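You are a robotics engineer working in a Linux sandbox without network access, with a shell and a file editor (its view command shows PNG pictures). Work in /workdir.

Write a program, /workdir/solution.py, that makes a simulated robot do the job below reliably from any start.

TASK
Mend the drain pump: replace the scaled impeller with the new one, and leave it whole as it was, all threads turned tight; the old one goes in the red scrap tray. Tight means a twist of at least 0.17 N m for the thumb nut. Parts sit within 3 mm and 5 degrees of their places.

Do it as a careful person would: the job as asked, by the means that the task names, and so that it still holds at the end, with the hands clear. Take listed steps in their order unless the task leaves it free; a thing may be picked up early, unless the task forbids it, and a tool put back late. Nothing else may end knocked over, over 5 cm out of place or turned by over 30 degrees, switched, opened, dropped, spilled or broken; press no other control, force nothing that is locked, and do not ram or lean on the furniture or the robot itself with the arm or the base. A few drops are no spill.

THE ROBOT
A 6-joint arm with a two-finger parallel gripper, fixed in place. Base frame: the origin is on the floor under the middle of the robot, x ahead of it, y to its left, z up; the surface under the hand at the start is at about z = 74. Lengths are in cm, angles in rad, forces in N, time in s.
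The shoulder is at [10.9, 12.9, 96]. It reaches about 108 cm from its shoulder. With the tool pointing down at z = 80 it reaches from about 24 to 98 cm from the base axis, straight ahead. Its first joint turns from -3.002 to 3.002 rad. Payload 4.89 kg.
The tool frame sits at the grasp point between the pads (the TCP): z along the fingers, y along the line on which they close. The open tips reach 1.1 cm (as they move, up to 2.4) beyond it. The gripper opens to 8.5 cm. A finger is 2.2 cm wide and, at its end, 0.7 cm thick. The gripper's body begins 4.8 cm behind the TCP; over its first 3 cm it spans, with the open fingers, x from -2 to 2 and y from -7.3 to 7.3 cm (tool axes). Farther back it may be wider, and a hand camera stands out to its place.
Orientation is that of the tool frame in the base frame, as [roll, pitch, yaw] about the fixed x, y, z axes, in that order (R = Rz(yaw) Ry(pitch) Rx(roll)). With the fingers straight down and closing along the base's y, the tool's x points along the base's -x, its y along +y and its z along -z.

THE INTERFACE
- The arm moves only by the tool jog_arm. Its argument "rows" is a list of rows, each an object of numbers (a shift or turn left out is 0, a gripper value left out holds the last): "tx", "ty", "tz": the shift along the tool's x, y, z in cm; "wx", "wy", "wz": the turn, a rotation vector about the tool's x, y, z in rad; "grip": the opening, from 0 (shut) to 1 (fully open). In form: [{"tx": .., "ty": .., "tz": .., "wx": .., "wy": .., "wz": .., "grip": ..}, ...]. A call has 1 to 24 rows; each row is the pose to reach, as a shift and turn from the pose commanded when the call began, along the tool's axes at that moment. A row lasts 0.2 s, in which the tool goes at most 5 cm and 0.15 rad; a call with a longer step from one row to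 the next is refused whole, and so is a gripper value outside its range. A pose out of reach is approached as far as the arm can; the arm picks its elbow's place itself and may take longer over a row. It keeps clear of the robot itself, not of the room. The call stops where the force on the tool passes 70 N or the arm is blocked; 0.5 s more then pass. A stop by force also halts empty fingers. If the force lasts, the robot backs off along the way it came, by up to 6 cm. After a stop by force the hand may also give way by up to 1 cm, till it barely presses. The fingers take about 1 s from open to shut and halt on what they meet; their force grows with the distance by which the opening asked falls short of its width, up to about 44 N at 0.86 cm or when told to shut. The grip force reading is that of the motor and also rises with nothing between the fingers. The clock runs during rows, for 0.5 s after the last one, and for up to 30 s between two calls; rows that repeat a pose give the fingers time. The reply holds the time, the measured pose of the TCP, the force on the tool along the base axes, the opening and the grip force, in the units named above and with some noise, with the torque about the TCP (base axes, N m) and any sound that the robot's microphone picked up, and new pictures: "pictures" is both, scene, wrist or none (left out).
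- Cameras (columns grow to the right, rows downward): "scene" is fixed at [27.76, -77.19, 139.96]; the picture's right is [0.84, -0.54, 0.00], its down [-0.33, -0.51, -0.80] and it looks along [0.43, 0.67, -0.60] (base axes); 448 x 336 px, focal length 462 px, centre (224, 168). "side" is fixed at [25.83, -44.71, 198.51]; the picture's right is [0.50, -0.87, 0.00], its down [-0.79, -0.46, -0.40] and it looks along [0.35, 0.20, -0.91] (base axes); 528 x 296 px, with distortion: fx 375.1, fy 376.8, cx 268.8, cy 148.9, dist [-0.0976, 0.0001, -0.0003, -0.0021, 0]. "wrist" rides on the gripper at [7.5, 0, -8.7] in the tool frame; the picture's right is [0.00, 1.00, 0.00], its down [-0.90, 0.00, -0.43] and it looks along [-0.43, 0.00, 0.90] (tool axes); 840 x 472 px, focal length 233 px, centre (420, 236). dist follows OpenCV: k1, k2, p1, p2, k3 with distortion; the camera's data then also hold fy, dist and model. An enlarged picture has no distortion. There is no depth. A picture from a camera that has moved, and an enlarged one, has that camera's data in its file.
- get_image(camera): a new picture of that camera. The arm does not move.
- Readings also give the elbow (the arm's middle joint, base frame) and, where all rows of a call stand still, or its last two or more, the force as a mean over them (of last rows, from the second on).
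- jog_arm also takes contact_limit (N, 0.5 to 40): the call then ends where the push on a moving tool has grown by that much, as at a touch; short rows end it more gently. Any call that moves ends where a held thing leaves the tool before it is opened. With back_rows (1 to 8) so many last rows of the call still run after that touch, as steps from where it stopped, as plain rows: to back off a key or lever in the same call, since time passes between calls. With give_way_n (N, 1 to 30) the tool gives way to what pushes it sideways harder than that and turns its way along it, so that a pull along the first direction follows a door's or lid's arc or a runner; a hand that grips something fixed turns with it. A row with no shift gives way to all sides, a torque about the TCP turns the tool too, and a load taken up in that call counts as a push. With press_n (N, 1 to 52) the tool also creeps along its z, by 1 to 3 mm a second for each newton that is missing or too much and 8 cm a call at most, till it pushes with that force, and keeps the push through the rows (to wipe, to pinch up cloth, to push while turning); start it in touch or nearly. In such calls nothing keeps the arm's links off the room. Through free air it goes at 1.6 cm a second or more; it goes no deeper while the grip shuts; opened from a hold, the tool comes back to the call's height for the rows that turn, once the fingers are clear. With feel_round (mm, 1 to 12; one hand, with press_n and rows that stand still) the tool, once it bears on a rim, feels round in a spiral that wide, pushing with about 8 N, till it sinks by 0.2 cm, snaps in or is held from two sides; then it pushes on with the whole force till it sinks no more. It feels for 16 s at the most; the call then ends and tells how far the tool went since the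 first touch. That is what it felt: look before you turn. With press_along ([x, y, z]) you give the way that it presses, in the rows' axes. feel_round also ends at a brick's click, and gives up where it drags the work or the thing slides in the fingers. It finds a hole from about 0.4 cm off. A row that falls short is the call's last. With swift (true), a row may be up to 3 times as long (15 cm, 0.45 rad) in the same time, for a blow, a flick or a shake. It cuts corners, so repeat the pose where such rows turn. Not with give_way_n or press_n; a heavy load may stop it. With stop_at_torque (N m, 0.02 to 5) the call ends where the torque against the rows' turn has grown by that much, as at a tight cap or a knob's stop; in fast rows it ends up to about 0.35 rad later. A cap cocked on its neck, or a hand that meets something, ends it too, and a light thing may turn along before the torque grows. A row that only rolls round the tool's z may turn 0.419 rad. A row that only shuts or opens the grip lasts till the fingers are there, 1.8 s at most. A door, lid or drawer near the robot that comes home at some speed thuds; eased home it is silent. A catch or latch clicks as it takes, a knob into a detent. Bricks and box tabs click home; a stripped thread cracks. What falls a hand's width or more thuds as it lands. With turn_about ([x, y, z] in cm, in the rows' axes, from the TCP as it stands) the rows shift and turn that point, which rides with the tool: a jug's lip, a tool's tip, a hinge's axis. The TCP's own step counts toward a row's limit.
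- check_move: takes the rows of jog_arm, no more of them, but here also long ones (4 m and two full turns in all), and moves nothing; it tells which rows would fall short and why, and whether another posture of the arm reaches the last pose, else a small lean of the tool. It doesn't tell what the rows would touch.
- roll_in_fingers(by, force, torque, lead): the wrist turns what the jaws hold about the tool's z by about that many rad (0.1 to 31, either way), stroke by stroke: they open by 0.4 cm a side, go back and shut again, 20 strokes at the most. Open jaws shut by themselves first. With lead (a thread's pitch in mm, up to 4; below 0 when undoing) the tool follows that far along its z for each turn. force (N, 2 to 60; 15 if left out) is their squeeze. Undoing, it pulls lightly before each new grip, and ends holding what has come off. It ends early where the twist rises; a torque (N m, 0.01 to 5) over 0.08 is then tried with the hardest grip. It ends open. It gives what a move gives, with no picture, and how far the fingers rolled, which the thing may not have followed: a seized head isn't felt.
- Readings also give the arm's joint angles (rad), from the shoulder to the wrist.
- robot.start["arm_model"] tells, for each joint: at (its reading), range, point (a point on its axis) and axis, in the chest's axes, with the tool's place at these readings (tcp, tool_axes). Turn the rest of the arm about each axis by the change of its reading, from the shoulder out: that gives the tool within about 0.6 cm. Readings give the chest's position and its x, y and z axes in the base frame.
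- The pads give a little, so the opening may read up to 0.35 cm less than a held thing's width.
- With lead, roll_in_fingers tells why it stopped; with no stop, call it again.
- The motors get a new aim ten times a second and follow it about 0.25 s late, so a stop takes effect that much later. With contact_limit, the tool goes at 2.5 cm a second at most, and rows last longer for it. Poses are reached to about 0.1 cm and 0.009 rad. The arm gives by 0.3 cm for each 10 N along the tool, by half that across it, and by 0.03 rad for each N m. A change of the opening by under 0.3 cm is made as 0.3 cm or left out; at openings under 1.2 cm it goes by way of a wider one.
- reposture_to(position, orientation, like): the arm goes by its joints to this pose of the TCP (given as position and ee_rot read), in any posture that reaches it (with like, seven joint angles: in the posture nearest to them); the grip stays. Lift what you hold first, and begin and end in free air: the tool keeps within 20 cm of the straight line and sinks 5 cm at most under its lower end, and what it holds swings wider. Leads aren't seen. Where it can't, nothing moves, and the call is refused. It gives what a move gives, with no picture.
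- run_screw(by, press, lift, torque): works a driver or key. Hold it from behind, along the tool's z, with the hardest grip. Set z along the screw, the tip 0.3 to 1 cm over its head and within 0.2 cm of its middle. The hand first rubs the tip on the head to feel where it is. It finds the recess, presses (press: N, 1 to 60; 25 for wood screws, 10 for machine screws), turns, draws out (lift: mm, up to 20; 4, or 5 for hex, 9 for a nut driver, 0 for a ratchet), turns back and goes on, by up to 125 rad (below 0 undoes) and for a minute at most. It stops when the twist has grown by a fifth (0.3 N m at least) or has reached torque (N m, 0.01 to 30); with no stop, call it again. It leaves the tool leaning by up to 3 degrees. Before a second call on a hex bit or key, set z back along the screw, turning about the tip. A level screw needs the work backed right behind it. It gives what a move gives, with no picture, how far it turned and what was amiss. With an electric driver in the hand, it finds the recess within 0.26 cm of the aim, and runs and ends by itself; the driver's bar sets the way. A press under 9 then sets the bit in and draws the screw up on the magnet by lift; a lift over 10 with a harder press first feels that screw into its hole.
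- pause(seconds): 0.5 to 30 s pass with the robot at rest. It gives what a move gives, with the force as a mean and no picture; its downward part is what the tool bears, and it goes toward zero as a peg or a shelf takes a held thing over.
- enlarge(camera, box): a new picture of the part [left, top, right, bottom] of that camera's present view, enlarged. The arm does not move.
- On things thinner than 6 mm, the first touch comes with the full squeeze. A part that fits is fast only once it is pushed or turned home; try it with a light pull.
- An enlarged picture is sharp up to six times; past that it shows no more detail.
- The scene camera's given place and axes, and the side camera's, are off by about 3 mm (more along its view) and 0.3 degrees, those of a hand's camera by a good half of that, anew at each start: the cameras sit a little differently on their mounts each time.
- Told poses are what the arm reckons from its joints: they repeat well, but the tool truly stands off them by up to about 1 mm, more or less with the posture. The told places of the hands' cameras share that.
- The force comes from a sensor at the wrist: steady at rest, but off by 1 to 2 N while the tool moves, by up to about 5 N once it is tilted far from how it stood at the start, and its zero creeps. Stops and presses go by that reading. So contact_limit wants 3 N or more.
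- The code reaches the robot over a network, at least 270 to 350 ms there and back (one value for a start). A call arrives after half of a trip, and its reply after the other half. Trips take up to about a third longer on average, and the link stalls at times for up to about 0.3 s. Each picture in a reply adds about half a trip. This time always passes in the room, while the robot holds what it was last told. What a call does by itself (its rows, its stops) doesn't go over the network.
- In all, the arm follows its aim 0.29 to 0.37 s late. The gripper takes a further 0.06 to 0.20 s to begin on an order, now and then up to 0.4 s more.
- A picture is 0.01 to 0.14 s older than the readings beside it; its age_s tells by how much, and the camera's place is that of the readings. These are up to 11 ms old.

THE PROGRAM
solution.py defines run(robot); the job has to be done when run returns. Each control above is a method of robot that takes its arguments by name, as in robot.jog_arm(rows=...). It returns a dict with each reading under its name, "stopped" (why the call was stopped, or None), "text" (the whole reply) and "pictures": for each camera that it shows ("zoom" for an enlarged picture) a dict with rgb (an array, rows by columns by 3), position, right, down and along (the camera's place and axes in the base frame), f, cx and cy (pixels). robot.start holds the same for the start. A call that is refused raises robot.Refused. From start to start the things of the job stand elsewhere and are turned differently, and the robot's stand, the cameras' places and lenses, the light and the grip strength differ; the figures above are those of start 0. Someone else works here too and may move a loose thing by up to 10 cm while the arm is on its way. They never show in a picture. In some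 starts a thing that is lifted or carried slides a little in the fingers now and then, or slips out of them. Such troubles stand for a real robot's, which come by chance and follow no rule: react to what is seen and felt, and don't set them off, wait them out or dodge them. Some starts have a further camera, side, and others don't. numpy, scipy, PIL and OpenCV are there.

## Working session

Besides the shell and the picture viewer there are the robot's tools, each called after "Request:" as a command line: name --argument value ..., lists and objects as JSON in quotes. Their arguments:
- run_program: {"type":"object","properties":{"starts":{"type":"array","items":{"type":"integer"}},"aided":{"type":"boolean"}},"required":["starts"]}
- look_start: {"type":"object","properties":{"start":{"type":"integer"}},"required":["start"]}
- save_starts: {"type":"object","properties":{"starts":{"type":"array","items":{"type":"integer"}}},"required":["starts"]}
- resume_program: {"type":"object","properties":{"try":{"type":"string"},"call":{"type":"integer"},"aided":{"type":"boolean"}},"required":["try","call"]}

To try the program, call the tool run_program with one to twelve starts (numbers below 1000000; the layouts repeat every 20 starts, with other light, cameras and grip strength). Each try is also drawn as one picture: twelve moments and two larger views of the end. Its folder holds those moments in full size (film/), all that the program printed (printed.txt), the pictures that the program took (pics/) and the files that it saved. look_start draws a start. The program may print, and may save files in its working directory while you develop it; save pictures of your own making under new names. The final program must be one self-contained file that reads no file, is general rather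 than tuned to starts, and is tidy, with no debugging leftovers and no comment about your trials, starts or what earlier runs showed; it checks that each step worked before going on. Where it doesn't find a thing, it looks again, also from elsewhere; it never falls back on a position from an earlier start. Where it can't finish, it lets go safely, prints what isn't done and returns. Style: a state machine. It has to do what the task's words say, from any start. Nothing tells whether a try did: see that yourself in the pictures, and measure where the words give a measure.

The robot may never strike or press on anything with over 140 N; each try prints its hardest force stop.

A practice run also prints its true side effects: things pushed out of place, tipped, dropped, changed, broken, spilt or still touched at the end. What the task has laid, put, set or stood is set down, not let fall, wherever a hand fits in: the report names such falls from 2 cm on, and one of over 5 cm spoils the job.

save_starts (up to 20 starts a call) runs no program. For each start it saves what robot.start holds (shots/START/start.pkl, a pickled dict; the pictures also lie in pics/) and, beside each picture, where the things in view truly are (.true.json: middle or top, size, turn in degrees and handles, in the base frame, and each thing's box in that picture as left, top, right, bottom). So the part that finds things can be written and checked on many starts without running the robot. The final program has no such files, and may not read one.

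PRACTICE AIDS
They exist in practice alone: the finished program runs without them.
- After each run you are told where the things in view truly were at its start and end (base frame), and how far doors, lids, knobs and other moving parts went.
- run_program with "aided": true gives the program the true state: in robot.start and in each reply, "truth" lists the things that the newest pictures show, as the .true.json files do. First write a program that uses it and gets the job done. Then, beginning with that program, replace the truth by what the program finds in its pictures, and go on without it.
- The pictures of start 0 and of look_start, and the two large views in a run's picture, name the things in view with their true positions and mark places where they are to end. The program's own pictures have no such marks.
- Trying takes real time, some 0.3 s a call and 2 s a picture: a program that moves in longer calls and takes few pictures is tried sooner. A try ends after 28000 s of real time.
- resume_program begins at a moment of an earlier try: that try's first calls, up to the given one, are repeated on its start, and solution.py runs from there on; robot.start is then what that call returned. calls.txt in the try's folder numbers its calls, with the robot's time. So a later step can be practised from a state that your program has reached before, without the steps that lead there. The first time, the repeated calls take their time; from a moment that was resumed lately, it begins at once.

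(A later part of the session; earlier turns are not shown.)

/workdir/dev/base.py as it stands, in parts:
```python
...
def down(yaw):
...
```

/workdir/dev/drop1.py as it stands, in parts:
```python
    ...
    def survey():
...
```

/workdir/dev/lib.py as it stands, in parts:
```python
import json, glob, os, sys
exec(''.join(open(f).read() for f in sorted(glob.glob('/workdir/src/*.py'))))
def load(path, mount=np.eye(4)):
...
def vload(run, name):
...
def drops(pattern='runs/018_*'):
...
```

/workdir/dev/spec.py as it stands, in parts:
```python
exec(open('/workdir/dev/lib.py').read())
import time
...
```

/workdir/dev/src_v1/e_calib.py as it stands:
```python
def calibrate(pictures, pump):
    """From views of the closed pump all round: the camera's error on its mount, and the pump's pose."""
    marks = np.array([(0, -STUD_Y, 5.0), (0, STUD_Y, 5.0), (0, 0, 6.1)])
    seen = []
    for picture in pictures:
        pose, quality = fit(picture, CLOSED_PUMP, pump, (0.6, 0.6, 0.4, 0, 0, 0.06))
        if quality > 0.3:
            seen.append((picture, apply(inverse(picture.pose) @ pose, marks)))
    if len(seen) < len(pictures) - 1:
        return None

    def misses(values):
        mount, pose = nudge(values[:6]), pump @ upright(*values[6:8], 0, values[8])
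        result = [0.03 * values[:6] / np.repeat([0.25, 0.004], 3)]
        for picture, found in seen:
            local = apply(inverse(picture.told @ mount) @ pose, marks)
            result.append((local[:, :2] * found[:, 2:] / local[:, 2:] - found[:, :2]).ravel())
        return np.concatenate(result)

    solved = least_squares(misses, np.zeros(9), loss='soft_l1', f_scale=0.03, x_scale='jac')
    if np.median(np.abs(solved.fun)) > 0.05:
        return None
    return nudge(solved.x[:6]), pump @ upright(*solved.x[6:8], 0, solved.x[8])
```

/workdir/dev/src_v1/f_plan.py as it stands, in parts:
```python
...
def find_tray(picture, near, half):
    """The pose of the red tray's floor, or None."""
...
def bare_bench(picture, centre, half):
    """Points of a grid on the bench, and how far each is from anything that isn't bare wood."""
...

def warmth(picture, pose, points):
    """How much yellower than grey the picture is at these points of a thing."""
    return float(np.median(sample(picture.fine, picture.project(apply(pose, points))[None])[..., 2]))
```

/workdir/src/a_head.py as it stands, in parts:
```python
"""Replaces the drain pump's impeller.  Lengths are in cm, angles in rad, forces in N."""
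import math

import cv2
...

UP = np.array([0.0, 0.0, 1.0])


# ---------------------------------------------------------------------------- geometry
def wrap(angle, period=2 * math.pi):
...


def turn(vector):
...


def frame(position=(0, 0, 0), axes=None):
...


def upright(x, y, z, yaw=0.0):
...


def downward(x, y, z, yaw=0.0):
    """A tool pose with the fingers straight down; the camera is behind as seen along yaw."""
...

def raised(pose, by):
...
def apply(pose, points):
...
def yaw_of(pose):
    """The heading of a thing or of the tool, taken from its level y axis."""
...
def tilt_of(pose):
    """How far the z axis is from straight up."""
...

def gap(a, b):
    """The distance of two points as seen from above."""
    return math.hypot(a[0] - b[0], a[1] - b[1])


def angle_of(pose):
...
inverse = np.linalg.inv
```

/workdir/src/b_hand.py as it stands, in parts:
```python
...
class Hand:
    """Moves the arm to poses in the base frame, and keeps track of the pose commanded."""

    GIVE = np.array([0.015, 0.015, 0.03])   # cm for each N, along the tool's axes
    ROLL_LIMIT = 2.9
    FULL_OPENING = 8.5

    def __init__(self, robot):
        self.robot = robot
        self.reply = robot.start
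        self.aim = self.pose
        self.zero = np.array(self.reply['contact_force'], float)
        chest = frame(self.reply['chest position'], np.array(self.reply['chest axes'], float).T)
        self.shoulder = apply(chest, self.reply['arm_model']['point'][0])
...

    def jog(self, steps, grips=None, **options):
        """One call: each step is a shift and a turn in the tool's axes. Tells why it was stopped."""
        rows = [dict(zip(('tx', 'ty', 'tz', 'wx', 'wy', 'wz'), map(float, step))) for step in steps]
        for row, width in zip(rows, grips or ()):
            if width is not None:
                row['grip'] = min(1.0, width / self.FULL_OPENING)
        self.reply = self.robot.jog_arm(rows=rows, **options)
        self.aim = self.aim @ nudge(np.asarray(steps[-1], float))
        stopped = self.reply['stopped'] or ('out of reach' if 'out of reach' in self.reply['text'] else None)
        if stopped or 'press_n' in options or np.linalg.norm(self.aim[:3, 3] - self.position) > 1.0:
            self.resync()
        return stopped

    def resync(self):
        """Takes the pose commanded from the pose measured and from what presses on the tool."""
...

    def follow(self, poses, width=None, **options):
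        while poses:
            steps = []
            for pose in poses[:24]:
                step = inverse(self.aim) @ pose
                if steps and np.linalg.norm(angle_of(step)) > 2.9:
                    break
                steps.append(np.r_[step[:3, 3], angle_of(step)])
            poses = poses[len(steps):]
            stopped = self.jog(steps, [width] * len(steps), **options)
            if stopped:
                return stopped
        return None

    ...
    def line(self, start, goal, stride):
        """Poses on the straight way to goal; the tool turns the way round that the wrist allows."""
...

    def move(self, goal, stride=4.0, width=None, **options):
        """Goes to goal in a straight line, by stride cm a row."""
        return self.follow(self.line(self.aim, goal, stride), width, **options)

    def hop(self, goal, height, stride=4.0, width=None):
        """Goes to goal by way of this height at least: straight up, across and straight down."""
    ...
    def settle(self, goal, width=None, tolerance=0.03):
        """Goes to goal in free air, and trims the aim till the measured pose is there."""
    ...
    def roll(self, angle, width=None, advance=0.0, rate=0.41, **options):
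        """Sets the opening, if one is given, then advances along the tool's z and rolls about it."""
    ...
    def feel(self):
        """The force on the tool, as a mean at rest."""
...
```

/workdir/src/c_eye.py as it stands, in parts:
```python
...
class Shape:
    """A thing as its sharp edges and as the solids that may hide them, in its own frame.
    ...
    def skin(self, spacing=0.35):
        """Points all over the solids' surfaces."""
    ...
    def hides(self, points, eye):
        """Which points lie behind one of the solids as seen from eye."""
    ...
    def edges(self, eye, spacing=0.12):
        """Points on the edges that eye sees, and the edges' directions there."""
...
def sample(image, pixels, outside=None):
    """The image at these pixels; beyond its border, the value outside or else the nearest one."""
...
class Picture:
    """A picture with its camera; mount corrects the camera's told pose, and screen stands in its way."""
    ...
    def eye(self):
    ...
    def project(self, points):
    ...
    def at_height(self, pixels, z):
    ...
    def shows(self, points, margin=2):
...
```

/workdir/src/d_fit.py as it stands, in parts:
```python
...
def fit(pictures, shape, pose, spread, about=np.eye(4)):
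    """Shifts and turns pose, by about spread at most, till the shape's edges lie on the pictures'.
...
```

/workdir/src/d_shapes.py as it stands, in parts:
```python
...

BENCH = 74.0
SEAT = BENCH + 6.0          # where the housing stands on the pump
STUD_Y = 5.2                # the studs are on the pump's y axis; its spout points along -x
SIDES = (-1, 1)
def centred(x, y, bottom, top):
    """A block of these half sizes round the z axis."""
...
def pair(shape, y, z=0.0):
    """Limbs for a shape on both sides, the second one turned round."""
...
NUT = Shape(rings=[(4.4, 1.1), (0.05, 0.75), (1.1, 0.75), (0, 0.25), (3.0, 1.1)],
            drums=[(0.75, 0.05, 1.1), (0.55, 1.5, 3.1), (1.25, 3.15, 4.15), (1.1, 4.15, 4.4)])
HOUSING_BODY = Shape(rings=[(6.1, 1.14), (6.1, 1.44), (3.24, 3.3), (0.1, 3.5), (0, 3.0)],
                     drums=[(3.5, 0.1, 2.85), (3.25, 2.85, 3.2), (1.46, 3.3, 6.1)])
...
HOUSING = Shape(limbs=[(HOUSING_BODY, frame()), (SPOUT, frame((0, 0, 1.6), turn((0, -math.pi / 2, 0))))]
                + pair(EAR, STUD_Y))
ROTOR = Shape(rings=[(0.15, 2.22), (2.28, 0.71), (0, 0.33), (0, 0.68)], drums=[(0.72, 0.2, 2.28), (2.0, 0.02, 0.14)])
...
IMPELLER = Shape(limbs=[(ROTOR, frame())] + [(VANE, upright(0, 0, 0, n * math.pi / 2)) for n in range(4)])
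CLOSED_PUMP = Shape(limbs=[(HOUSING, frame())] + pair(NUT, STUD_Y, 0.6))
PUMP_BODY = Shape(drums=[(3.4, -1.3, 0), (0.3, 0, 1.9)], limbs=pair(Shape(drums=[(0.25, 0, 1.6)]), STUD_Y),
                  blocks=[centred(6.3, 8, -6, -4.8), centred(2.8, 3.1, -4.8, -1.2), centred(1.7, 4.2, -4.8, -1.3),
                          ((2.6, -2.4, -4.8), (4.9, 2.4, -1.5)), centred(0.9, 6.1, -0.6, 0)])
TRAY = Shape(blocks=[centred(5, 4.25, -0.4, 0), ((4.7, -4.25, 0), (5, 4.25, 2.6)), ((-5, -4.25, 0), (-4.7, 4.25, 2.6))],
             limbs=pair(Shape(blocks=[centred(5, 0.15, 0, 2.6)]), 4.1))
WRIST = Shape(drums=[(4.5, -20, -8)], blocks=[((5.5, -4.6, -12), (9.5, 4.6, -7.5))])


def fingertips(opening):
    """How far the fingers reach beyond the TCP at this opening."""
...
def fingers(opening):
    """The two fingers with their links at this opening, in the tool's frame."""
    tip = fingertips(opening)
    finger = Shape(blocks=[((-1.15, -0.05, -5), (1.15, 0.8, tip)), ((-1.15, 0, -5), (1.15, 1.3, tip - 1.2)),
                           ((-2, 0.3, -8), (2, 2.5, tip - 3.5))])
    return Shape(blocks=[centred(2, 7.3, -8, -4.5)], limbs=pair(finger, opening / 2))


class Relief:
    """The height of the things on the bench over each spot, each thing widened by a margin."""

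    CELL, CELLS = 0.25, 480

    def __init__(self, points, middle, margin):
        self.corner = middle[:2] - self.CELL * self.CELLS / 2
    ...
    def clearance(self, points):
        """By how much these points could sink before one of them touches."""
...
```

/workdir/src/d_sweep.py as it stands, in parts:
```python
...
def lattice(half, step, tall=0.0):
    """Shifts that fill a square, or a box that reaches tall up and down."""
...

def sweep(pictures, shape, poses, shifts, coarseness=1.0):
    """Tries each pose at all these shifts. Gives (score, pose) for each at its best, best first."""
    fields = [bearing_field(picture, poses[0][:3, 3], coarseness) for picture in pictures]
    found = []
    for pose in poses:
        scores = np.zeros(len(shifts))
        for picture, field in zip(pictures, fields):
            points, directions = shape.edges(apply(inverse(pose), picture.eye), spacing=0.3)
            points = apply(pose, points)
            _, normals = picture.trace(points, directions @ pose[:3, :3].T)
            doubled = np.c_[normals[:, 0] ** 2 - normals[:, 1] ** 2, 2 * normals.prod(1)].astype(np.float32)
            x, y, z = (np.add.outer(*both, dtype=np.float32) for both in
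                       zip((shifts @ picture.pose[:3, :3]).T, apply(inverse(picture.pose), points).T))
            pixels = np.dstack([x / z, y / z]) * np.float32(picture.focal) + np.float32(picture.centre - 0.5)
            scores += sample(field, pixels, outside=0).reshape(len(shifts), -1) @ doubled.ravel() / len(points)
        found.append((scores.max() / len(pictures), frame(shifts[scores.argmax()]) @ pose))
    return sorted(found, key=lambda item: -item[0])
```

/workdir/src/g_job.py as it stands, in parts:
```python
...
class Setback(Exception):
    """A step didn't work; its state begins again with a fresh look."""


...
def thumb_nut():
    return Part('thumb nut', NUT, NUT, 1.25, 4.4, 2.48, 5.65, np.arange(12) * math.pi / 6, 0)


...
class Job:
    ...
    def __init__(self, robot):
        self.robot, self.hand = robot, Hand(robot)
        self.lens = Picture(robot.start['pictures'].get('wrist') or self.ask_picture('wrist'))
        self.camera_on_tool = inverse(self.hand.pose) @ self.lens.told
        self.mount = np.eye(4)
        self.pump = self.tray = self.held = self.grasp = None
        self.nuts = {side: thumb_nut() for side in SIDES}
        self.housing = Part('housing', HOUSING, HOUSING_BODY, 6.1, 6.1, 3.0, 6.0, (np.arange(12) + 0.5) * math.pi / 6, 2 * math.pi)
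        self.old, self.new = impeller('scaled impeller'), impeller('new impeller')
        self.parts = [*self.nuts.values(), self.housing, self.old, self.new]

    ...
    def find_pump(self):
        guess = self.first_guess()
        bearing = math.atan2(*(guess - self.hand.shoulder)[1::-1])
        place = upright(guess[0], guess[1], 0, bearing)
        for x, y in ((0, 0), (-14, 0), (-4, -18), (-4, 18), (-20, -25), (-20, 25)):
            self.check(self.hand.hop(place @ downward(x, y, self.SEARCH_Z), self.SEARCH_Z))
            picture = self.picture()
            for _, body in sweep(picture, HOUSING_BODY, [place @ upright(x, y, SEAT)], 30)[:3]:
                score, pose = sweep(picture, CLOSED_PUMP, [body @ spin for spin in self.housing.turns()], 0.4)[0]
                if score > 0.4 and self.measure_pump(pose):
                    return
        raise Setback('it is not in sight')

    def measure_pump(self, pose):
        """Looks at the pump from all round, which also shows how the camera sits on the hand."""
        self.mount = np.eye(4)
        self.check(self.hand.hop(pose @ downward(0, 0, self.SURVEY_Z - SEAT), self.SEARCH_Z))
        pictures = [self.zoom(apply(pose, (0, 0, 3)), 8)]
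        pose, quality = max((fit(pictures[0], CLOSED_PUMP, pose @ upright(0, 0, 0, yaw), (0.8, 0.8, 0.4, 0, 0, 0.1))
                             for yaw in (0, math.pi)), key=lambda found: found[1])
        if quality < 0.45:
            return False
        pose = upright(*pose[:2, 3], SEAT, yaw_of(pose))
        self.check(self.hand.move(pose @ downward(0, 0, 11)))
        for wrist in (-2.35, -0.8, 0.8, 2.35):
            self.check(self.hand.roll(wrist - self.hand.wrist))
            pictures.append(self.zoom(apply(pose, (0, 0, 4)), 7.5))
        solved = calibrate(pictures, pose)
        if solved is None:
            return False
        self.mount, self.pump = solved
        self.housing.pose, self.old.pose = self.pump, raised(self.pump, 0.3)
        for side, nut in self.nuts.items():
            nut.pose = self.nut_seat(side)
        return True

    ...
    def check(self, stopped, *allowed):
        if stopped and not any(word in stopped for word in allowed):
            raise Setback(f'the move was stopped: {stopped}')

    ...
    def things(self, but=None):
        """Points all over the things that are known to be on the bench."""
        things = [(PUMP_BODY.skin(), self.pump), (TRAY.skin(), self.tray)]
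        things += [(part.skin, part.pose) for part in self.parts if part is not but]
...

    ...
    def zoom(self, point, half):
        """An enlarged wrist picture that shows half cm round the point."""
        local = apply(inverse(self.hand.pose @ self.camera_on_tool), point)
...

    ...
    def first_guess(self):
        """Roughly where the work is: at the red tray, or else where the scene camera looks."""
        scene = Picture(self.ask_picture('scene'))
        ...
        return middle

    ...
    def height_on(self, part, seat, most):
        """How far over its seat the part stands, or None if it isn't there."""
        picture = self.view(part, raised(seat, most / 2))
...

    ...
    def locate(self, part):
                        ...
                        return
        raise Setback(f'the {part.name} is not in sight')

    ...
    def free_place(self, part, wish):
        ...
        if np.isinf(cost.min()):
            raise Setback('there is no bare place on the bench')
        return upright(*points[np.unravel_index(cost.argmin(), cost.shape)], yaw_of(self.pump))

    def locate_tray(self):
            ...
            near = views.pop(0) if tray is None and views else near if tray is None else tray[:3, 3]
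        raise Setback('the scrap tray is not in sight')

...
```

```bash
cd /workdir && mkdir -p dev/src_v2 && cp src/*.py dev/src_v2/ && rm src/g_job.py &&
python3 - <<'EOF'
import re
s=open('src/b_hand.py').read()
s=s.replace('''    def follow(self, poses, width=None, **options):
        while poses:
            steps = []
            for pose in poses[:24]:
                step = inverse(self.aim) @ pose
                if steps and np.linalg.norm(angle_of(step)) > 2.9:
                    break
                steps.append(np.r_[step[:3, 3], angle_of(step)])
''','''    def follow(self, poses, width=None, **options):
        while poses:
            steps = []
            for pose in poses[:24]:
                if steps and np.linalg.norm(self.step_to(pose)[3:]) > 2.9:
                    break
                steps.append(self.step_to(pose))
''')
s=s.replace('''    def jog(self, steps, grips=None, **options):
        """One call: each step is a shift and a turn in the tool's axes. Tells why it was stopped."""
        rows = [dict(zip(('tx', 'ty', 'tz', 'wx', 'wy', 'wz'), map(float, step))) for step in steps]
''','''    @staticmethod
    def rows(steps):
        return [dict(zip(('tx', 'ty', 'tz', 'wx', 'wy', 'wz'), map(float, step))) for step in steps]

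    def step_to(self, pose):
        step = inverse(self.aim) @ pose
        return np.r_[step[:3, 3], angle_of(step)]

    def jog(self, steps, grips=None, **options):
        """One call: each step is a shift and a turn in the tool's axes. Tells why it was stopped."""
        rows = self.rows(steps)
''')
s=s.replace('''    def move(self, goal, stride=4.0''','''    def reaches(self, goal, height):
        """Whether the arm can come down to goal from this height, with its wrist well over the bench."""
        back, outward = -goal[:3, 2], (goal[:3, 3] - self.shoulder)[:2]
        inward = -back[:2] @ outward / np.linalg.norm(outward)
        if goal[2, 3] + self.WRIST[0] * back[2] - self.WRIST[1] * inward / math.hypot(inward, back[2]) < BENCH + 11:
            return False
        way = self.line(self.aim, raised(goal, max(0.0, height - goal[2, 3])), 4.0)[::-4][::-1] + [goal]
        return 'short' not in self.robot.check_move(rows=self.rows(map(self.step_to, way)))['text']

    def move(self, goal, stride=4.0''')
s=s.replace('''    ROLL_LIMIT = 2.9
''','''    WRIST = (24.2, 10.0)                    # the wrist's first joint: behind the TCP, and inward from there
''')
open('src/b_hand.py','w').write(s)
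s=open('src/a_head.py').read()
s=s.replace("UP = np.array([0.0, 0.0, 1.0])\n","UP = np.array([0.0, 0.0, 1.0])\nBENCH = 74.0\n").replace("import math\n","import functools\nimport math\n")
s=s.replace('''def gap(a, b):''','''def lean_of(tool):
    """How far the fingers are from pointing straight down."""
    return math.pi - tilt_of(tool)


def gap(a, b):''')
open('src/a_head.py','w').write(s)
s=open('src/d_shapes.py').read()
s=s.replace("BENCH = 74.0\n","")
s=s.replace('''WRIST = Shape(drums=[(4.5, -20, -8)], blocks=[((5.5, -4.6, -12), (9.5, 4.6, -7.5))])
''','')
s=s.replace('''    return Shape(blocks=[centred(2, 7.3, -8, -4.5)], limbs=pair(finger, opening / 2))
''','''    return Shape(blocks=[centred(2, 7.3, -8, -4.5)], limbs=pair(finger, opening / 2))


@functools.cache
def gripper(opening):
    """The whole gripper with its camera and the end of the arm, and points all over it."""
    shape = Shape(drums=[(4.5, -20, -8)], blocks=[((5.5, -4.6, -12), (9.5, 4.6, -7.5))], limbs=[(fingers(opening), frame())])
    return shape, shape.skin(0.8)
''')
open('src/d_shapes.py','w').write(s)
s=open('src/e_calib.py').read()
s=s.replace("fit(picture, CLOSED_PUMP","fit([picture], CLOSED_PUMP")
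open('src/e_calib.py','w').write(s)
EOF
cat > src/e_pose.py <<'EOF'


def find_pose(pictures, part, point):
    """The pose of a part that lies anyhow with its middle near point, and the share of edges found."""
    middle, count = frame((0, 0, part.height / 2)), 300
    poses = [frame(point, turn(UP * 2.39996 * n) @ turn((0, tilt, 0))) @ inverse(middle)
             for n, tilt in enumerate(np.arccos(np.linspace(1, -1, count)))]
    shifts = lattice(2.2 * part.size, 0.22 * part.size, 2.2 * part.size)
    shifts = shifts[point[2] + shifts[:, 2] > BENCH + 0.8 * part.size]
    guesses = []
    for _, pose in sweep(pictures, part.core, poses, shifts, coarseness=1.3 * part.size):
        if len(guesses) < 6 and all(pose[:3, 2] @ other[:3, 2] < 0.92 for other in guesses):
            guesses.append(pose)
    found = []
    for pose in guesses:
        pose = fit(pictures, part.core, pose, (0.3, 0.3, 0.3, 0.12, 0.12, 0), middle)[0]
        pose = sweep(pictures, part.shape, part.turns(pose), lattice(0.1, 0.1, 0.1))[0][1]
        found.append(fit(pictures, part.shape, pose, (0.15, 0.15, 0.15, 0.06, 0.06, 0.1), middle))
    return max(found, key=lambda item: item[1])


def changed_places(before, after, points, size):
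    """Those of the points where a thing of this size has come or gone between two sets of like views."""
    votes, pixels, blurs = [], [], []
    for old, new in zip(before, after):
        bench = new.at_height(np.dstack(np.meshgrid(*map(np.arange, new.size))), BENCH + 1)
        change = new.fine - sample(old.fine, old.project(bench))
        change = np.linalg.norm((change - np.median(change, axis=(0, 1))) * (1, 2.5, 2.5), axis=2)
        change = cv2.morphologyEx(np.float32(change / 0.4).clip(0, 1), cv2.MORPH_OPEN, np.ones((5, 5)))
        blurs.append(size * new.focal / (new.eye[2] - BENCH))
        pixels.append(new.project(points))
        near, far = (cv2.GaussianBlur(change, (0, 0), blurs[-1] * scale) for scale in (1, 3))
        seen = new.shows(points) & ~new.screen.hides(points.reshape(-1, 3), new.eye).reshape(points.shape[:2])
        votes.append(np.where(seen, sample(near - far, pixels[-1]).clip(0.02), 0.1))
    places = []
    while len(places) < 5:
        total = np.prod(votes, axis=0) ** (1 / len(votes)) * (1 - 0.02 * (points[..., 2] - BENCH))
        best = np.unravel_index(total.argmax(), total.shape)
        if total[best] < 0.11:
            break
        places.append(points[best])
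        for vote, where, blur in zip(votes, pixels, blurs):
            vote[np.linalg.norm(where - where[best], axis=2) < 3 * blur] = 0.05
    return places
EOF
cat > src/g_parts.py <<'EOF'


# ---------------------------------------------------------------------------- the loose parts

LEAN = 1.1      # how far the tool may lean from straight down
BACK = 5.0      # from how far the tool comes to a grip along its own axis


class Grip:
    """A way to hold a part.

    The fingers close along the y axis of pinch, a frame on the part. They are swung about that axis
    and reach bite beyond it. The plain grip, from straight over an upright part, has rank 0.
    """

    def __init__(self, skin, pinch, width, bite, swing, rank):
        self.skin, self.pinch, self.width, self.rank = skin, pinch, width, rank
        self.tool = pinch @ frame(axes=turn((0, swing, 0))) @ downward(0, 0, fingertips(width) - bite)

    @functools.cached_property
    def landing(self):
        """The attitude nearest to upright in which the part can be put down from this grip, or None."""
        swing, axis = lean_of(self.tool), np.cross(UP, self.tool[:3, 2])
        hand = apply(self.tool, gripper(self.width)[1])
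        for tilt in np.arange(max(0.0, swing - LEAN), swing + 0.1, 0.08):
            axes = turn(axis * tilt / max(np.linalg.norm(axis), 1e-9))
            if (hand @ axes[2]).min() > (self.skin @ axes[2]).min() + 0.2:
                return frame(axes=axes)
        return None

    def obstruction(self, pose, opening, points):
        """How many of the points the gripper would meet on its way to the part at this pose."""
        tool = pose @ self.tool
        points, ahead = apply(inverse(tool), points), 1e4 * UP
        wide, shut = gripper(opening)[0], gripper(self.width + 0.3)[0]
        return np.sum(wide.hides(points, ahead) | shut.hides(points, ahead)
                      | wide.hides(points + BACK * UP, -1e4 * tool[2, :3]))


class Part:
    """A loose part: how it looks, how it can be held, and where it was last seen.

    core is its round part; size is the scale of its features; period is the turn after which it
    looks the same; it rights itself from a tilt under steady. Each of pinches is a frame on an axis
    that the fingers close across, the width there, the bite, and the headings round that axis.
    """

    def __init__(self, name, shape, core, size, period, steady, pinches):
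        self.name, self.shape, self.core, self.size, self.period, self.steady = name, shape, core, size, period, steady
        self.skin = shape.skin()
        self.radius, self.height = np.hypot(*self.skin[:, :2].T).max(), self.skin[:, 2].max()
        self.grips = [Grip(self.skin, place @ upright(0, 0, 0, heading), width, bite, swing, 0.1 * n + (n > 0 or swing != 0))
                      for n, (place, width, bite, headings) in enumerate(pinches)
                      for heading in np.radians(headings) for swing in np.radians(np.arange(0, 360, 7.5))]
        self.plain = self.grips[0]
        self.pose, self.sure = None, False

    def middle(self, pose):
        return apply(pose, (0, 0, self.height / 2))

    def turns(self, pose):
        """The pose turned about the part's axis, in steps fine enough for one to match its edges."""
        return [pose @ upright(0, 0, 0, angle) for angle in np.arange(0, self.period or 0.1, 0.4 / self.radius)]

    def resting(self, place, attitude):
        """The pose in this attitude with the middle over place and the lowest point at its height."""
        pose = frame(axes=attitude[:3, :3])
        return frame(place - (*self.middle(pose)[:2], apply(pose, self.skin)[:, 2].min())) @ pose

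    def rights_from(self, grip):
        return grip.landing is not None and tilt_of(grip.landing) < self.steady


def thumb_nut():
    return Part('thumb nut', NUT, NUT, 0.85, 0, 0.05,
                [(frame((0, 0, 3.7)), 2.48, 0.42, range(0, 360, 30)),
                 (frame((0, 0, 0.6)), 1.5, 0.35, (0, 180)),
                 (frame((0, 0, 2.2), turn((math.pi / 2, 0, 0))), 4.4, 0.45, (0, 180))])


def housing():
    return Part('housing', HOUSING, HOUSING_BODY, 1.6, 2 * math.pi, 0.55,
                [(frame((0, 0, 5.0)), 3.0, 1.35, range(15, 360, 30)),
                 (frame((0, 0, 5.0)), 3.0, 0.7, range(15, 360, 30)),
                 (frame((0, 0, 1.7)), 7.0, 1.0, range(15, 360, 30)),
                 (frame((-4.9, 0, 1.6), turn((0, -math.pi / 2, 0))), 1.96, 0.7, range(0, 360, 30))])


def impeller(name):
    return Part(name, IMPELLER, ROTOR, 0.9, math.pi / 2, 0.7,
                [(frame((0, 0, 1.9)), 1.38, 0.4, range(0, 360, 90)),
                 (frame((0, 0, 0.1)), 4.44, 0.6, range(0, 360, 15)),
                 (frame((0, 0, 0.1)), 4.44, 0.35, range(0, 360, 15))])
EOF
cat > src/h_watch.py <<'EOF'


# ---------------------------------------------------------------------------- keeping track of things

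class Setback(Exception):
    """A step didn't work; its state begins again with a fresh look."""


def check(stopped, *allowed):
    if stopped and not any(words in stopped for words in allowed):
        raise Setback(f'the move was stopped: {stopped}')


class Watcher:
    """Finds the pump, the tray and the parts with the wrist camera."""

    SEARCH_Z = BENCH + 36       # the TCP's heights: over the leaflets,
    SURVEY_Z = BENCH + 26       # for a view of the work place,
    PASS_Z = BENCH + 16         # and for the empty hand to pass over the pump
    LEAFLET_X = 8.0             # in the pump's frame, the leaflet's foot is no nearer than this
    RECOGNISED = 0.45           # the share of a thing's edges that has to be seen

    def __init__(self, robot):
        self.robot, self.hand = robot, Hand(robot)
        self.lens = Picture(self.ask_picture('wrist'))
        self.camera_on_tool = inverse(self.hand.pose) @ self.lens.told
        self.mount = np.eye(4)
        self.pump = self.tray = None
        self.survey = self.reference = ()
        self.searches = 0
        self.nuts = {side: thumb_nut() for side in SIDES}
        self.housing, self.old, self.new = housing(), impeller('scaled impeller'), impeller('new impeller')
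        self.parts = [self.housing, *self.nuts.values(), self.old, self.new]

    def things(self, but=None):
        """Points all over the things that are known to be on the bench."""
        things = [(PUMP_BODY.skin(), self.pump), (TRAY.skin(), self.tray)]
        things += [(part.skin, part.pose) for part in self.parts if part is not but]
        return np.vstack([apply(pose, skin) for skin, pose in things if pose is not None])

    def fly(self, goal, width=None):
        """Takes the empty hand to goal: over the things, unless it is above or below goal already."""
        near = gap(goal[:3, 3], self.hand.position) < 1.5
        height = goal[2, 3] if near else max(self.PASS_Z, self.things()[:, 2].max() + 4)
        check(self.hand.hop(goal, height, width=width), 'out of reach')

    # ------------------------------------------------------------------ pictures

    def ask_picture(self, camera):
        return self.robot.get_image(camera=camera)['pictures'][camera]

    def screen(self):
        return Shape(limbs=[(fingers(self.hand.opening), self.hand.pose), (PUMP_BODY, self.pump), (TRAY, self.tray)])

    def picture(self):
        return Picture(self.ask_picture('wrist'), self.mount, self.screen())

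    def zoom(self, point, half):
        """An enlarged wrist picture that shows half cm round the point."""
        local = apply(inverse(self.hand.pose @ self.camera_on_tool), point)
        middle = np.clip(self.lens.centre + self.lens.focal * local[:2] / local[2], 10, self.lens.size - 10)
        reach = max(30.0, self.lens.focal * half / local[2])
        box = np.r_[np.maximum(middle - reach, 0), np.minimum(middle + reach, self.lens.size)]
        reply = self.robot.enlarge(camera='wrist', box=[int(side) for side in box])
        return Picture(reply['pictures']['zoom'], self.mount, self.screen())

    def circle(self, point, height, back, twist=0.0):
        """Takes the camera to the left of the point, in front of it and to its right, and yields at each."""
        x, y, _ = apply(inverse(self.pump), point)
        for heading in np.array([-1.4, 0, 1.4]) + twist:
            self.fly(self.pump @ upright(min(x, self.LEAFLET_X + 2), y, height - SEAT, heading) @ downward(-back, 0, 0),
                     Hand.FULL_OPENING)
            yield

    # ------------------------------------------------------------------ the pump and the tray

    def find_pump(self):
        guess = self.first_guess()
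        place = upright(guess[0], guess[1], 0, math.atan2(*(guess - self.hand.shoulder)[1::-1]))
        for x, y in ((-4, 0), (-16, 0), (-6, -18), (-6, 18), (-20, -25), (-20, 25)):
            check(self.hand.hop(place @ downward(x, y, self.SEARCH_Z), self.SEARCH_Z), 'out of reach')
            pictures = [self.picture()]
            tiles = [place @ frame(shift + (x, y, SEAT)) for shift in lattice(30, 10)]
            for _, body in sweep(pictures, HOUSING_BODY, tiles, lattice(5, 0.25))[:3]:
                score, pose = sweep(pictures, CLOSED_PUMP, self.housing.turns(body), lattice(0.4, 0.2))[0]
                if score > 0.4 and self.measure_pump(pose):
                    return
        raise Setback('it is not in sight')

    def first_guess(self):
        """Roughly where the work is: at the red tray, or else where the scene camera looks."""
        scene = Picture(self.ask_picture('scene'))
        middle = scene.at_height(scene.centre, BENCH)
        for picture in (scene, self.lens):
            tray = find_tray(picture, middle, 55)
            if tray is not None:
                return tray[:3, 3]
        return middle

    def measure_pump(self, pose):
        """Looks at the pump from all round, which also shows how the camera sits on the hand."""
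        check(self.hand.hop(pose @ downward(0, 0, self.SURVEY_Z - SEAT), self.SEARCH_Z), 'out of reach')
        pictures = [self.zoom(apply(pose, (0, 0, 3)), 8)]
        pose, quality = max((fit(pictures, CLOSED_PUMP, pose @ upright(0, 0, 0, yaw), (0.8, 0.8, 0.4, 0, 0, 0.1))
                             for yaw in (0, math.pi)), key=lambda found: found[1])
        if quality < self.RECOGNISED:
            return False
        pose = upright(*pose[:2, 3], SEAT, yaw_of(pose))
        check(self.hand.move(pose @ downward(0, 0, 11)))
        for wrist in (-2.35, -0.8, 0.8, 2.35):
            check(self.hand.roll(wrist - self.hand.wrist))
            pictures.append(self.zoom(apply(pose, (0, 0, 4)), 7.5))
        solved = calibrate(pictures, pose)
        if solved is None:
            return False
        self.mount, self.pump = solved
        for part, seat in ((self.housing, self.pump), (self.old, self.shaft_seat()),
                           *((nut, self.nut_seat(side)) for side, nut in self.nuts.items())):
            part.pose, part.sure = seat, True
        return True

    def nut_seat(self, side):
        return self.pump @ frame((0, side * STUD_Y, 0.6))

    def shaft_seat(self):
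        return raised(self.pump, 0.3)

    def locate_tray(self, pictures):
        """Finds the tray in the picture that was taken nearest to it."""
        found = [(picture, find_tray(picture, apply(self.pump, (0, 10, 0)), 35)) for picture in pictures]
        found = [(gap(picture.eye, tray[:3, 3]), tray) for picture, tray in found if tray is not None]
        if not found:
            raise Setback('the scrap tray is not in sight')
        self.tray = min(found, key=lambda item: item[0])[1]

    def in_tray(self, part):
        x, y, z = apply(inverse(self.tray), part.middle(part.pose))
        return abs(x) < 4.5 and abs(y) < 3.8 and z < 2.2

    # ------------------------------------------------------------------ the parts

    @staticmethod
    def is_at(part, seat):
        return part.pose is not None and gap(part.pose[:3, 3], seat[:3, 3]) < 1.0

    def take_stock(self):
        """Surveys the work place, and finds each part that isn't where it was."""
        last_touch = self.hand.position
        self.survey = [self.picture() for _ in self.circle(apply(self.pump, (-5, 1, 0)), self.SURVEY_Z, 6)]
        self.locate_tray(self.survey)
        for part in self.parts:
            if part.shape is IMPELLER and self.is_at(part, self.pump) and self.is_at(self.housing, self.pump):
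                continue
            if part.sure:
                score, pose = sweep(self.survey, part.shape, part.turns(part.pose), lattice(0.3, 0.1))[0]
                part.sure = score > 0.3
                if part.sure and part.period and not self.is_at(part, self.pump):
                    part.pose = pose
            if not part.sure:
                self.search(part, last_touch)
        self.reference = self.survey

    def clues(self, part, last_touch):
        """Points where the part may be: where things have changed, then where its like is seen."""
        grid = apply(self.pump @ frame((-8, 0, BENCH + 5.7 - SEAT)), lattice(30, 0.6, 4.8)).reshape(101, -1, 3)
        if part.pose is not None:
            points = changed_places(self.reference, self.survey, grid, part.size) if self.reference else []
            points = [point for point in points if np.linalg.norm(point - part.middle(part.pose)) > part.size]
            yield from sorted(points + [part.middle(part.pose)], key=lambda point: gap(point, last_touch))
        tiles = [self.pump @ frame(shift + (-5, 0, BENCH - SEAT)) for shift in lattice(20, 10)]
        for place in (None, (6, -12), (-8, -18), (-8, 18), (-20, 0), (6, 12)):
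            if place:
                self.fly(self.pump @ downward(*place, self.SURVEY_Z - SEAT), Hand.FULL_OPENING)
            pictures = [self.picture()] if place else self.survey
            for _, pose in sweep(pictures, part.core, tiles, lattice(5, 0.2))[:2]:
                score, pose = sweep(pictures, part.shape, part.turns(pose), lattice(0.2, 0.1))[0]
                if score > 0.3:
                    yield part.middle(pose)

    def search(self, part, last_touch):
        """Looks closely at each clue, from three sides, till the part is recognised."""
        twins = [other.middle(other.pose) for other in self.parts
                 if other is not part and other.shape is part.shape and other.sure]
        self.searches += 1
        for point in self.clues(part, last_touch):
            if any(np.linalg.norm(point - twin) < 1.5 for twin in twins):
                continue
            height = max(self.PASS_Z, point[2] + part.radius + 7)
            pictures = [self.zoom(point, part.radius + 4.5)
                        for _ in self.circle(point, height, 4, 0.3 * (self.searches % 3 - 1))]
            pose, quality = find_pose(pictures, part, point)
            if quality > self.RECOGNISED + 0.05 and all(np.linalg.norm(part.middle(pose) - twin) > 1 for twin in twins):
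                tilt = tilt_of(pose)
                if tilt < 0.06:
                    pose = upright(*pose[:2, 3], BENCH if pose[2, 3] < BENCH + 0.25 else pose[2, 3], yaw_of(pose))
                elif not part.period:
                    pose = upright(*pose[:3, 3], math.atan2(pose[1, 2], pose[0, 2])) @ frame(axes=turn((0, tilt, 0)))
                part.pose, part.sure = pose, True
                return
        raise Setback(f'the {part.name} is not in sight')

    def recognise(self, part):
        """Makes sure in a close picture that the part is where it should be, and refines its pose."""
        middle = part.middle(part.pose)
        pose, quality = fit([self.zoom(middle, part.radius + 2)], part.shape, part.pose,
                            (0.5, 0.5, 0, 0, 0, 0.15), inverse(part.pose) @ frame(middle))
        part.sure = quality > self.RECOGNISED
        if not part.sure:
            raise Setback(f'the {part.name} is not where it was')
        part.pose = pose

    def height_on(self, part, seat, most):
        """How far over its seat the part stands, or None if it isn't there."""
        pose = raised(seat, most / 2)
        self.fly(downward(*apply(pose, part.plain.tool[:3, 3] + 4.5 * UP), yaw_of(self.pump)), part.plain.width + 2.5)
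        pose, quality = fit([self.zoom(part.middle(pose), part.radius + 2)], part.shape, pose,
                            (0.03, 0.03, most / 2 + 0.1, 0, 0, 0.1))
        part.sure = quality > self.RECOGNISED
        if not part.sure:
            return None
        part.pose = pose
        return pose[2, 3] - seat[2, 3]

    def free_place(self, part, wish, room=4.5):
        """A bare point on the bench in front of the pump, near wish in the pump's frame."""
        points, bare = bare_bench(self.survey[1], self.pump @ upright(-12, 0, BENCH - SEAT), 20)
        spare = cKDTree(self.things(but=part)[:, :2]).query(points[..., :2])[0]
        local = apply(inverse(self.pump), points)
        cost = np.hypot(local[..., 0] - wish[0], local[..., 1] - wish[1])
        cost += 3 * np.maximum(0, part.radius + 1 - bare)
        cost[(spare < max(room, part.radius + 1.5)) | (local[..., 0] > -10)] = np.inf
        if np.isinf(cost.min()):
            raise Setback('there is no bare place on the bench')
        return points[np.unravel_index(cost.argmin(), cost.shape)]
EOF
cat > src/i_handle.py <<'EOF'


# ---------------------------------------------------------------------------- handling the parts

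class Handler(Watcher):
    """Picks parts up however they lie, carries them, and puts them down."""

    CARRY_Z = BENCH + 3         # the least height of a carried part

    def __init__(self, robot):
        super().__init__(robot)
        self.held = self.grip = self.grasp = None   # the part, its grip, and its pose in the tool's frame
        self.misses = []                            # the tool's poses at grips that failed

    def holds(self, grip):
        return abs(self.hand.opening - grip.width) < 0.35

    def check_hold(self):
        if not self.holds(self.grip):
            raise Setback(f'the {self.held.name} is not in the fingers')

    # ------------------------------------------------------------------ picking up

    def has_room(self, tool, width):
        """Whether the gripper at this pose keeps off the bench and off the leaning leaflet."""
        x, _, z = apply(inverse(self.pump) @ tool, gripper(width)[1]).T
        foot = max(self.LEAFLET_X, apply(inverse(self.pump), tool[:3, 3])[0] + 2.5)
        return z.min() > BENCH + 0.12 - SEAT and (x - 0.75 * (z + SEAT - BENCH)).max() < foot

    def grip_cost(self, part, grip, tool):
        """Less for a grip that is plain, or else rights the part, with the tool nearly straight down."""
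        cost = grip.rank + lean_of(tool) ** 2 + 4 * tool[2, 1] ** 2 + 0.02 * wrap(yaw_of(tool) - yaw_of(self.pump)) ** 2
        if grip.rank == 0:
            cost += 0.02 * wrap(yaw_of(grip.tool), part.period or 1e-6) ** 2
        elif part.rights_from(grip):
            cost += 2 * tilt_of(grip.landing) + lean_of(grip.landing @ grip.tool) ** 2
        else:
            cost += 5
        return cost + 3 * sum(np.abs(tool - miss).max() < 0.4 for miss in self.misses)

    def best_grip(self, part, pose):
        """The best grip on the part at this pose, the opening to come with, and whether the way is clear."""
        points = np.vstack([self.things(but=part), apply(pose, part.skin)])
        tools = ((grip, pose @ grip.tool) for grip in part.grips)
        ranked = [(self.grip_cost(part, grip, tool), grip) for grip, tool in tools
                  if lean_of(tool) < LEAN and abs(tool[2, 1]) < 0.7 and self.has_room(tool, grip.width)]
        least, best = np.inf, None
        for cost, grip in sorted(ranked, key=lambda item: item[0]):
            for spare, extra in ((1.4, 0), (0.7, 0.5)):
                if cost + extra < least:
                    hits = grip.obstruction(pose, grip.width + spare, points)
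                    total = cost + extra + (10 + hits / 4 if hits else 0)
                    if total < least and self.hand.reaches(pose @ grip.tool @ frame(-BACK * UP), self.PASS_Z):
                        least, best = total, (grip, grip.width + spare, not hits)
        if best is None:
            raise Setback(f'the {part.name} is out of reach')
        return best

    def take(self, part):
        """Grips the part as it lies and lifts it clear."""
        hand = self.hand
        grip, opening, _ = self.best_grip(part, part.pose)
        self.fly(part.pose @ grip.tool @ frame(-BACK * UP), opening)
        self.recognise(part)
        goal, part.sure = part.pose @ grip.tool, False
        self.misses.append(goal)
        check(hand.settle(goal @ frame(-0.7 * BACK * UP)))
        stopped = hand.move(goal, 0.5, contact_limit=8)
        if not stopped:
            check(hand.settle(goal))
        elif np.linalg.norm(hand.position - goal[:3, 3]) > 0.25:
            check(stopped)
        hand.grip(0)
        self.held, self.grip, self.grasp = part, grip, inverse(hand.pose) @ part.pose
        self.check_hold()
        self.misses.pop()
        check(hand.move(raised(hand.aim, 2.5), 0.5))
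        self.check_hold()

    def fetch(self, part):
        """Takes the part by its plain grip; if it has fallen over, stands it up first."""
        for _ in range(5):
            self.take(part)
            if self.grip.rank == 0:
                return
            self.set_down(self.righting_pose())
            self.take_stock()
        raise Setback(f'the {part.name} does not stand up')

    def righting_pose(self):
        """Where to put the held part down: so that it stands, or else lies handy for a grip that rights it."""
        part, grip, now = self.held, self.grip, self.hand.pose @ self.grasp
        rights = part.rights_from(grip) or (tilt_of(now) > 2.6 and grip.landing is not None)
        attitude = grip.landing if rights else now
        attitude = upright(0, 0, 0, yaw_of(self.pump) - yaw_of(attitude @ grip.tool)) @ attitude
        points = self.things(but=part)
        for wish in ((-18, 0), (-14, 16), (-14, -14), (-26, 8), (-26, -8)):
            place = self.free_place(part, wish, room=7)
            for yaw in np.radians([0, 45, -45, 90, -90, 135, -135]):
                pose = part.resting(place, upright(0, 0, 0, yaw) @ attitude)
                if grip.obstruction(pose, grip.width + 1.4, points) or not self.hand.reaches(pose @ grip.tool, self.PASS_Z):
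                    continue
                if rights:
                    return pose
                then, _, clear = self.best_grip(part, pose)
                if clear and part.rights_from(then):
                    return pose
        raise Setback(f'there is no room to stand the {part.name} up')

    # ------------------------------------------------------------------ carrying

    def carry(self, goal):
        """Takes the held part to the pose goal: slowly, and no higher over things than it has to."""
        hand, tool = self.hand, goal @ inverse(self.grasp)
        relief = Relief(self.things(but=self.held), self.pump[:3, 3], 1.0)
        load = np.vstack([apply(self.grasp, self.held.skin), gripper(self.grip.width)[1]])
        way = [hand.aim] + hand.line(hand.aim, tool, 1.0)
        loads = [apply(pose, load) for pose in way]
        needs = [pose[2, 3] + max(1.0 - relief.clearance(points), self.CARRY_Z - points[:, 2].min())
                 for pose, points in zip(way, loads)]
        needs[0], needs[-1] = max(needs[0], hand.aim[2, 3]), max(needs[-1], tool[2, 3])
        apart = np.abs(np.subtract.outer(range(len(way)), range(len(way))))
        heights = (needs - 1.5 * np.maximum(apart - 1, 0)).max(1)
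        way = [raised(pose, height - pose[2, 3]) for pose, height in zip(way, heights)]
        check(hand.move(way[0], 1.5))
        check(hand.follow(way[1:]))
        check(hand.move(tool, 1.0))
        self.check_hold()

    def facing(self, goal):
        """An upright goal, turned as the held part's symmetry allows so that the tool faces the pump's way."""
        off = wrap(yaw_of(self.pump) - yaw_of(goal @ inverse(self.grasp)))
        return goal @ upright(0, 0, 0, off - wrap(off, self.held.period or 1e-6))

    def look_in_hand(self):
        """Measures how the held part sits in the fingers."""
        part, tool = self.held, self.hand.pose
        pose = tool @ self.grasp
        pose, quality = fit([self.zoom(part.middle(pose), part.radius + 2)], part.shape, pose,
                            (0.5, 0.1, 0.5, 0.02, 0.15, 0.15), self.grip.pinch)
        if quality < self.RECOGNISED:
            raise Setback(f'the {part.name} is not seen in the fingers')
        self.grasp = inverse(tool) @ pose

    def line_up(self, goal):
        """Holds the part at the pose goal, allowing for how it is seen to sit in the fingers."""
        self.carry(raised(goal, 0.8))
        self.look_in_hand()
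        tool = goal @ inverse(self.grasp)
        check(self.hand.settle(raised(tool, 0.3)))
        check(self.hand.move(tool, 0.3))

    # ------------------------------------------------------------------ putting down

    def lower(self, depth):
        """Lowers the held part till it bears, by depth at most. Gives its pose then, or None."""
        stopped = self.hand.move(raised(self.hand.aim, -depth), 0.15, contact_limit=4)
        self.check_hold()
        return self.hand.pose @ self.grasp if stopped else None

    def set_down(self, goal):
        part = self.held
        self.line_up(raised(goal, 0.8))
        pose = self.lower(1.6)
        if pose is None or abs(pose[2, 3] - goal[2, 3]) > 0.45:
            raise Setback(f'the {part.name} does not meet the surface where it should')
        part.pose = frame((*pose[:2, 3], goal[2, 3]), goal[:3, :3])
        self.release()
        if tilt_of(goal) < 0.01:
            self.recognise(part)

    def park(self, wish):
        self.set_down(self.facing(upright(*self.free_place(self.held, wish), yaw_of(self.pump))))

    def insert(self, seat, lead, slack):
        """Lowers the held part onto its seat from lead above; if it catches, tries a little aside."""
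        seat = self.facing(seat)
        for aside in ((0, 0), (0, 0), (0.12, 0), (-0.12, 0), (0, 0.12), (0, -0.12)):
            self.line_up(seat @ frame((*aside, lead)))
            pose = self.lower(lead + 0.5)
            if pose is not None and pose[2, 3] < seat[2, 3] + slack:
                self.held.pose = seat
                self.release()
                return
            check(self.hand.move(raised(self.hand.aim, lead), 0.5))
        raise Setback(f'the {self.held.name} does not go onto its place')

    def release(self):
        """Opens the fingers a little and draws them back."""
        self.hand.grip((self.grip.width if self.held else self.hand.opening) + 1.2)
        self.held = None
        self.hand.resync()
        check(self.hand.move(self.hand.aim @ frame(-BACK * UP), 1.0), 'out of reach')

    def let_go(self):
        """After a setback: puts down whatever is still held, and gets the fingers clear."""
        part, hand = self.held, self.hand
        if part and self.holds(self.grip):
            with contextlib.suppress(Setback):
                self.carry(part.resting(self.free_place(part, (-16, 0)) + 1.5 * UP, hand.pose @ self.grasp))
        if part and self.holds(self.grip):
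            hand.move(raised(hand.aim, BENCH - hand.aim[2, 3]), 0.25, contact_limit=4)
            part.pose = hand.pose @ self.grasp
        with contextlib.suppress(Setback):
            self.release()
EOF
sed -i 's/^import functools/import contextlib\nimport functools/' src/a_head.py
cat > src/j_job.py <<'EOF'


# ---------------------------------------------------------------------------- the job

class Job(Handler):
    """The state machine. Each state looks afresh, does its step and checks it; a setback repeats it."""

    TRIES = 8
    PITCH = 0.08        # of the thumb nuts' thread
    STROKE = 5.2        # how far the wrist turns a nut with one grip
    TWIST = 0.3         # N m, to tighten a nut

    def run(self):
        states = [('find the pump', self.find_pump),
                  ('take off the right thumb nut', lambda: self.remove_nut(-1)),
                  ('take off the left thumb nut', lambda: self.remove_nut(1)),
                  ('lift off the housing', self.remove_housing),
                  ('put the scaled impeller in the scrap tray', self.scrap_old),
                  ('fit the new impeller', self.fit_new),
                  ('put the housing back', self.fit_housing),
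                  ('screw on the right thumb nut', lambda: self.fit_nut(-1)),
                  ('screw on the left thumb nut', lambda: self.fit_nut(1)),
                  ('tighten the left thumb nut', lambda: self.tighten(1)),
                  ('tighten the right thumb nut', lambda: self.tighten(-1)),
                  ('check the work', self.inspect)]
        state = setbacks = 0
        while state < len(states) and setbacks < self.TRIES:
            name, step = states[state]
            try:
                step()
                state, setbacks = state + 1, 0
            except (Setback, self.robot.Refused) as trouble:
                print(f'{name}: {trouble}')
                setbacks += 1
                self.let_go()
        self.hand.move(raised(self.hand.aim, max(0.0, self.SURVEY_Z - self.hand.aim[2, 3])))
        if state < len(states):
            print('Not done: ' + '; '.join(name for name, _ in states[state:]) + '.')
        else:
            print('The pump is mended.')

    # ------------------------------------------------------------------ the states

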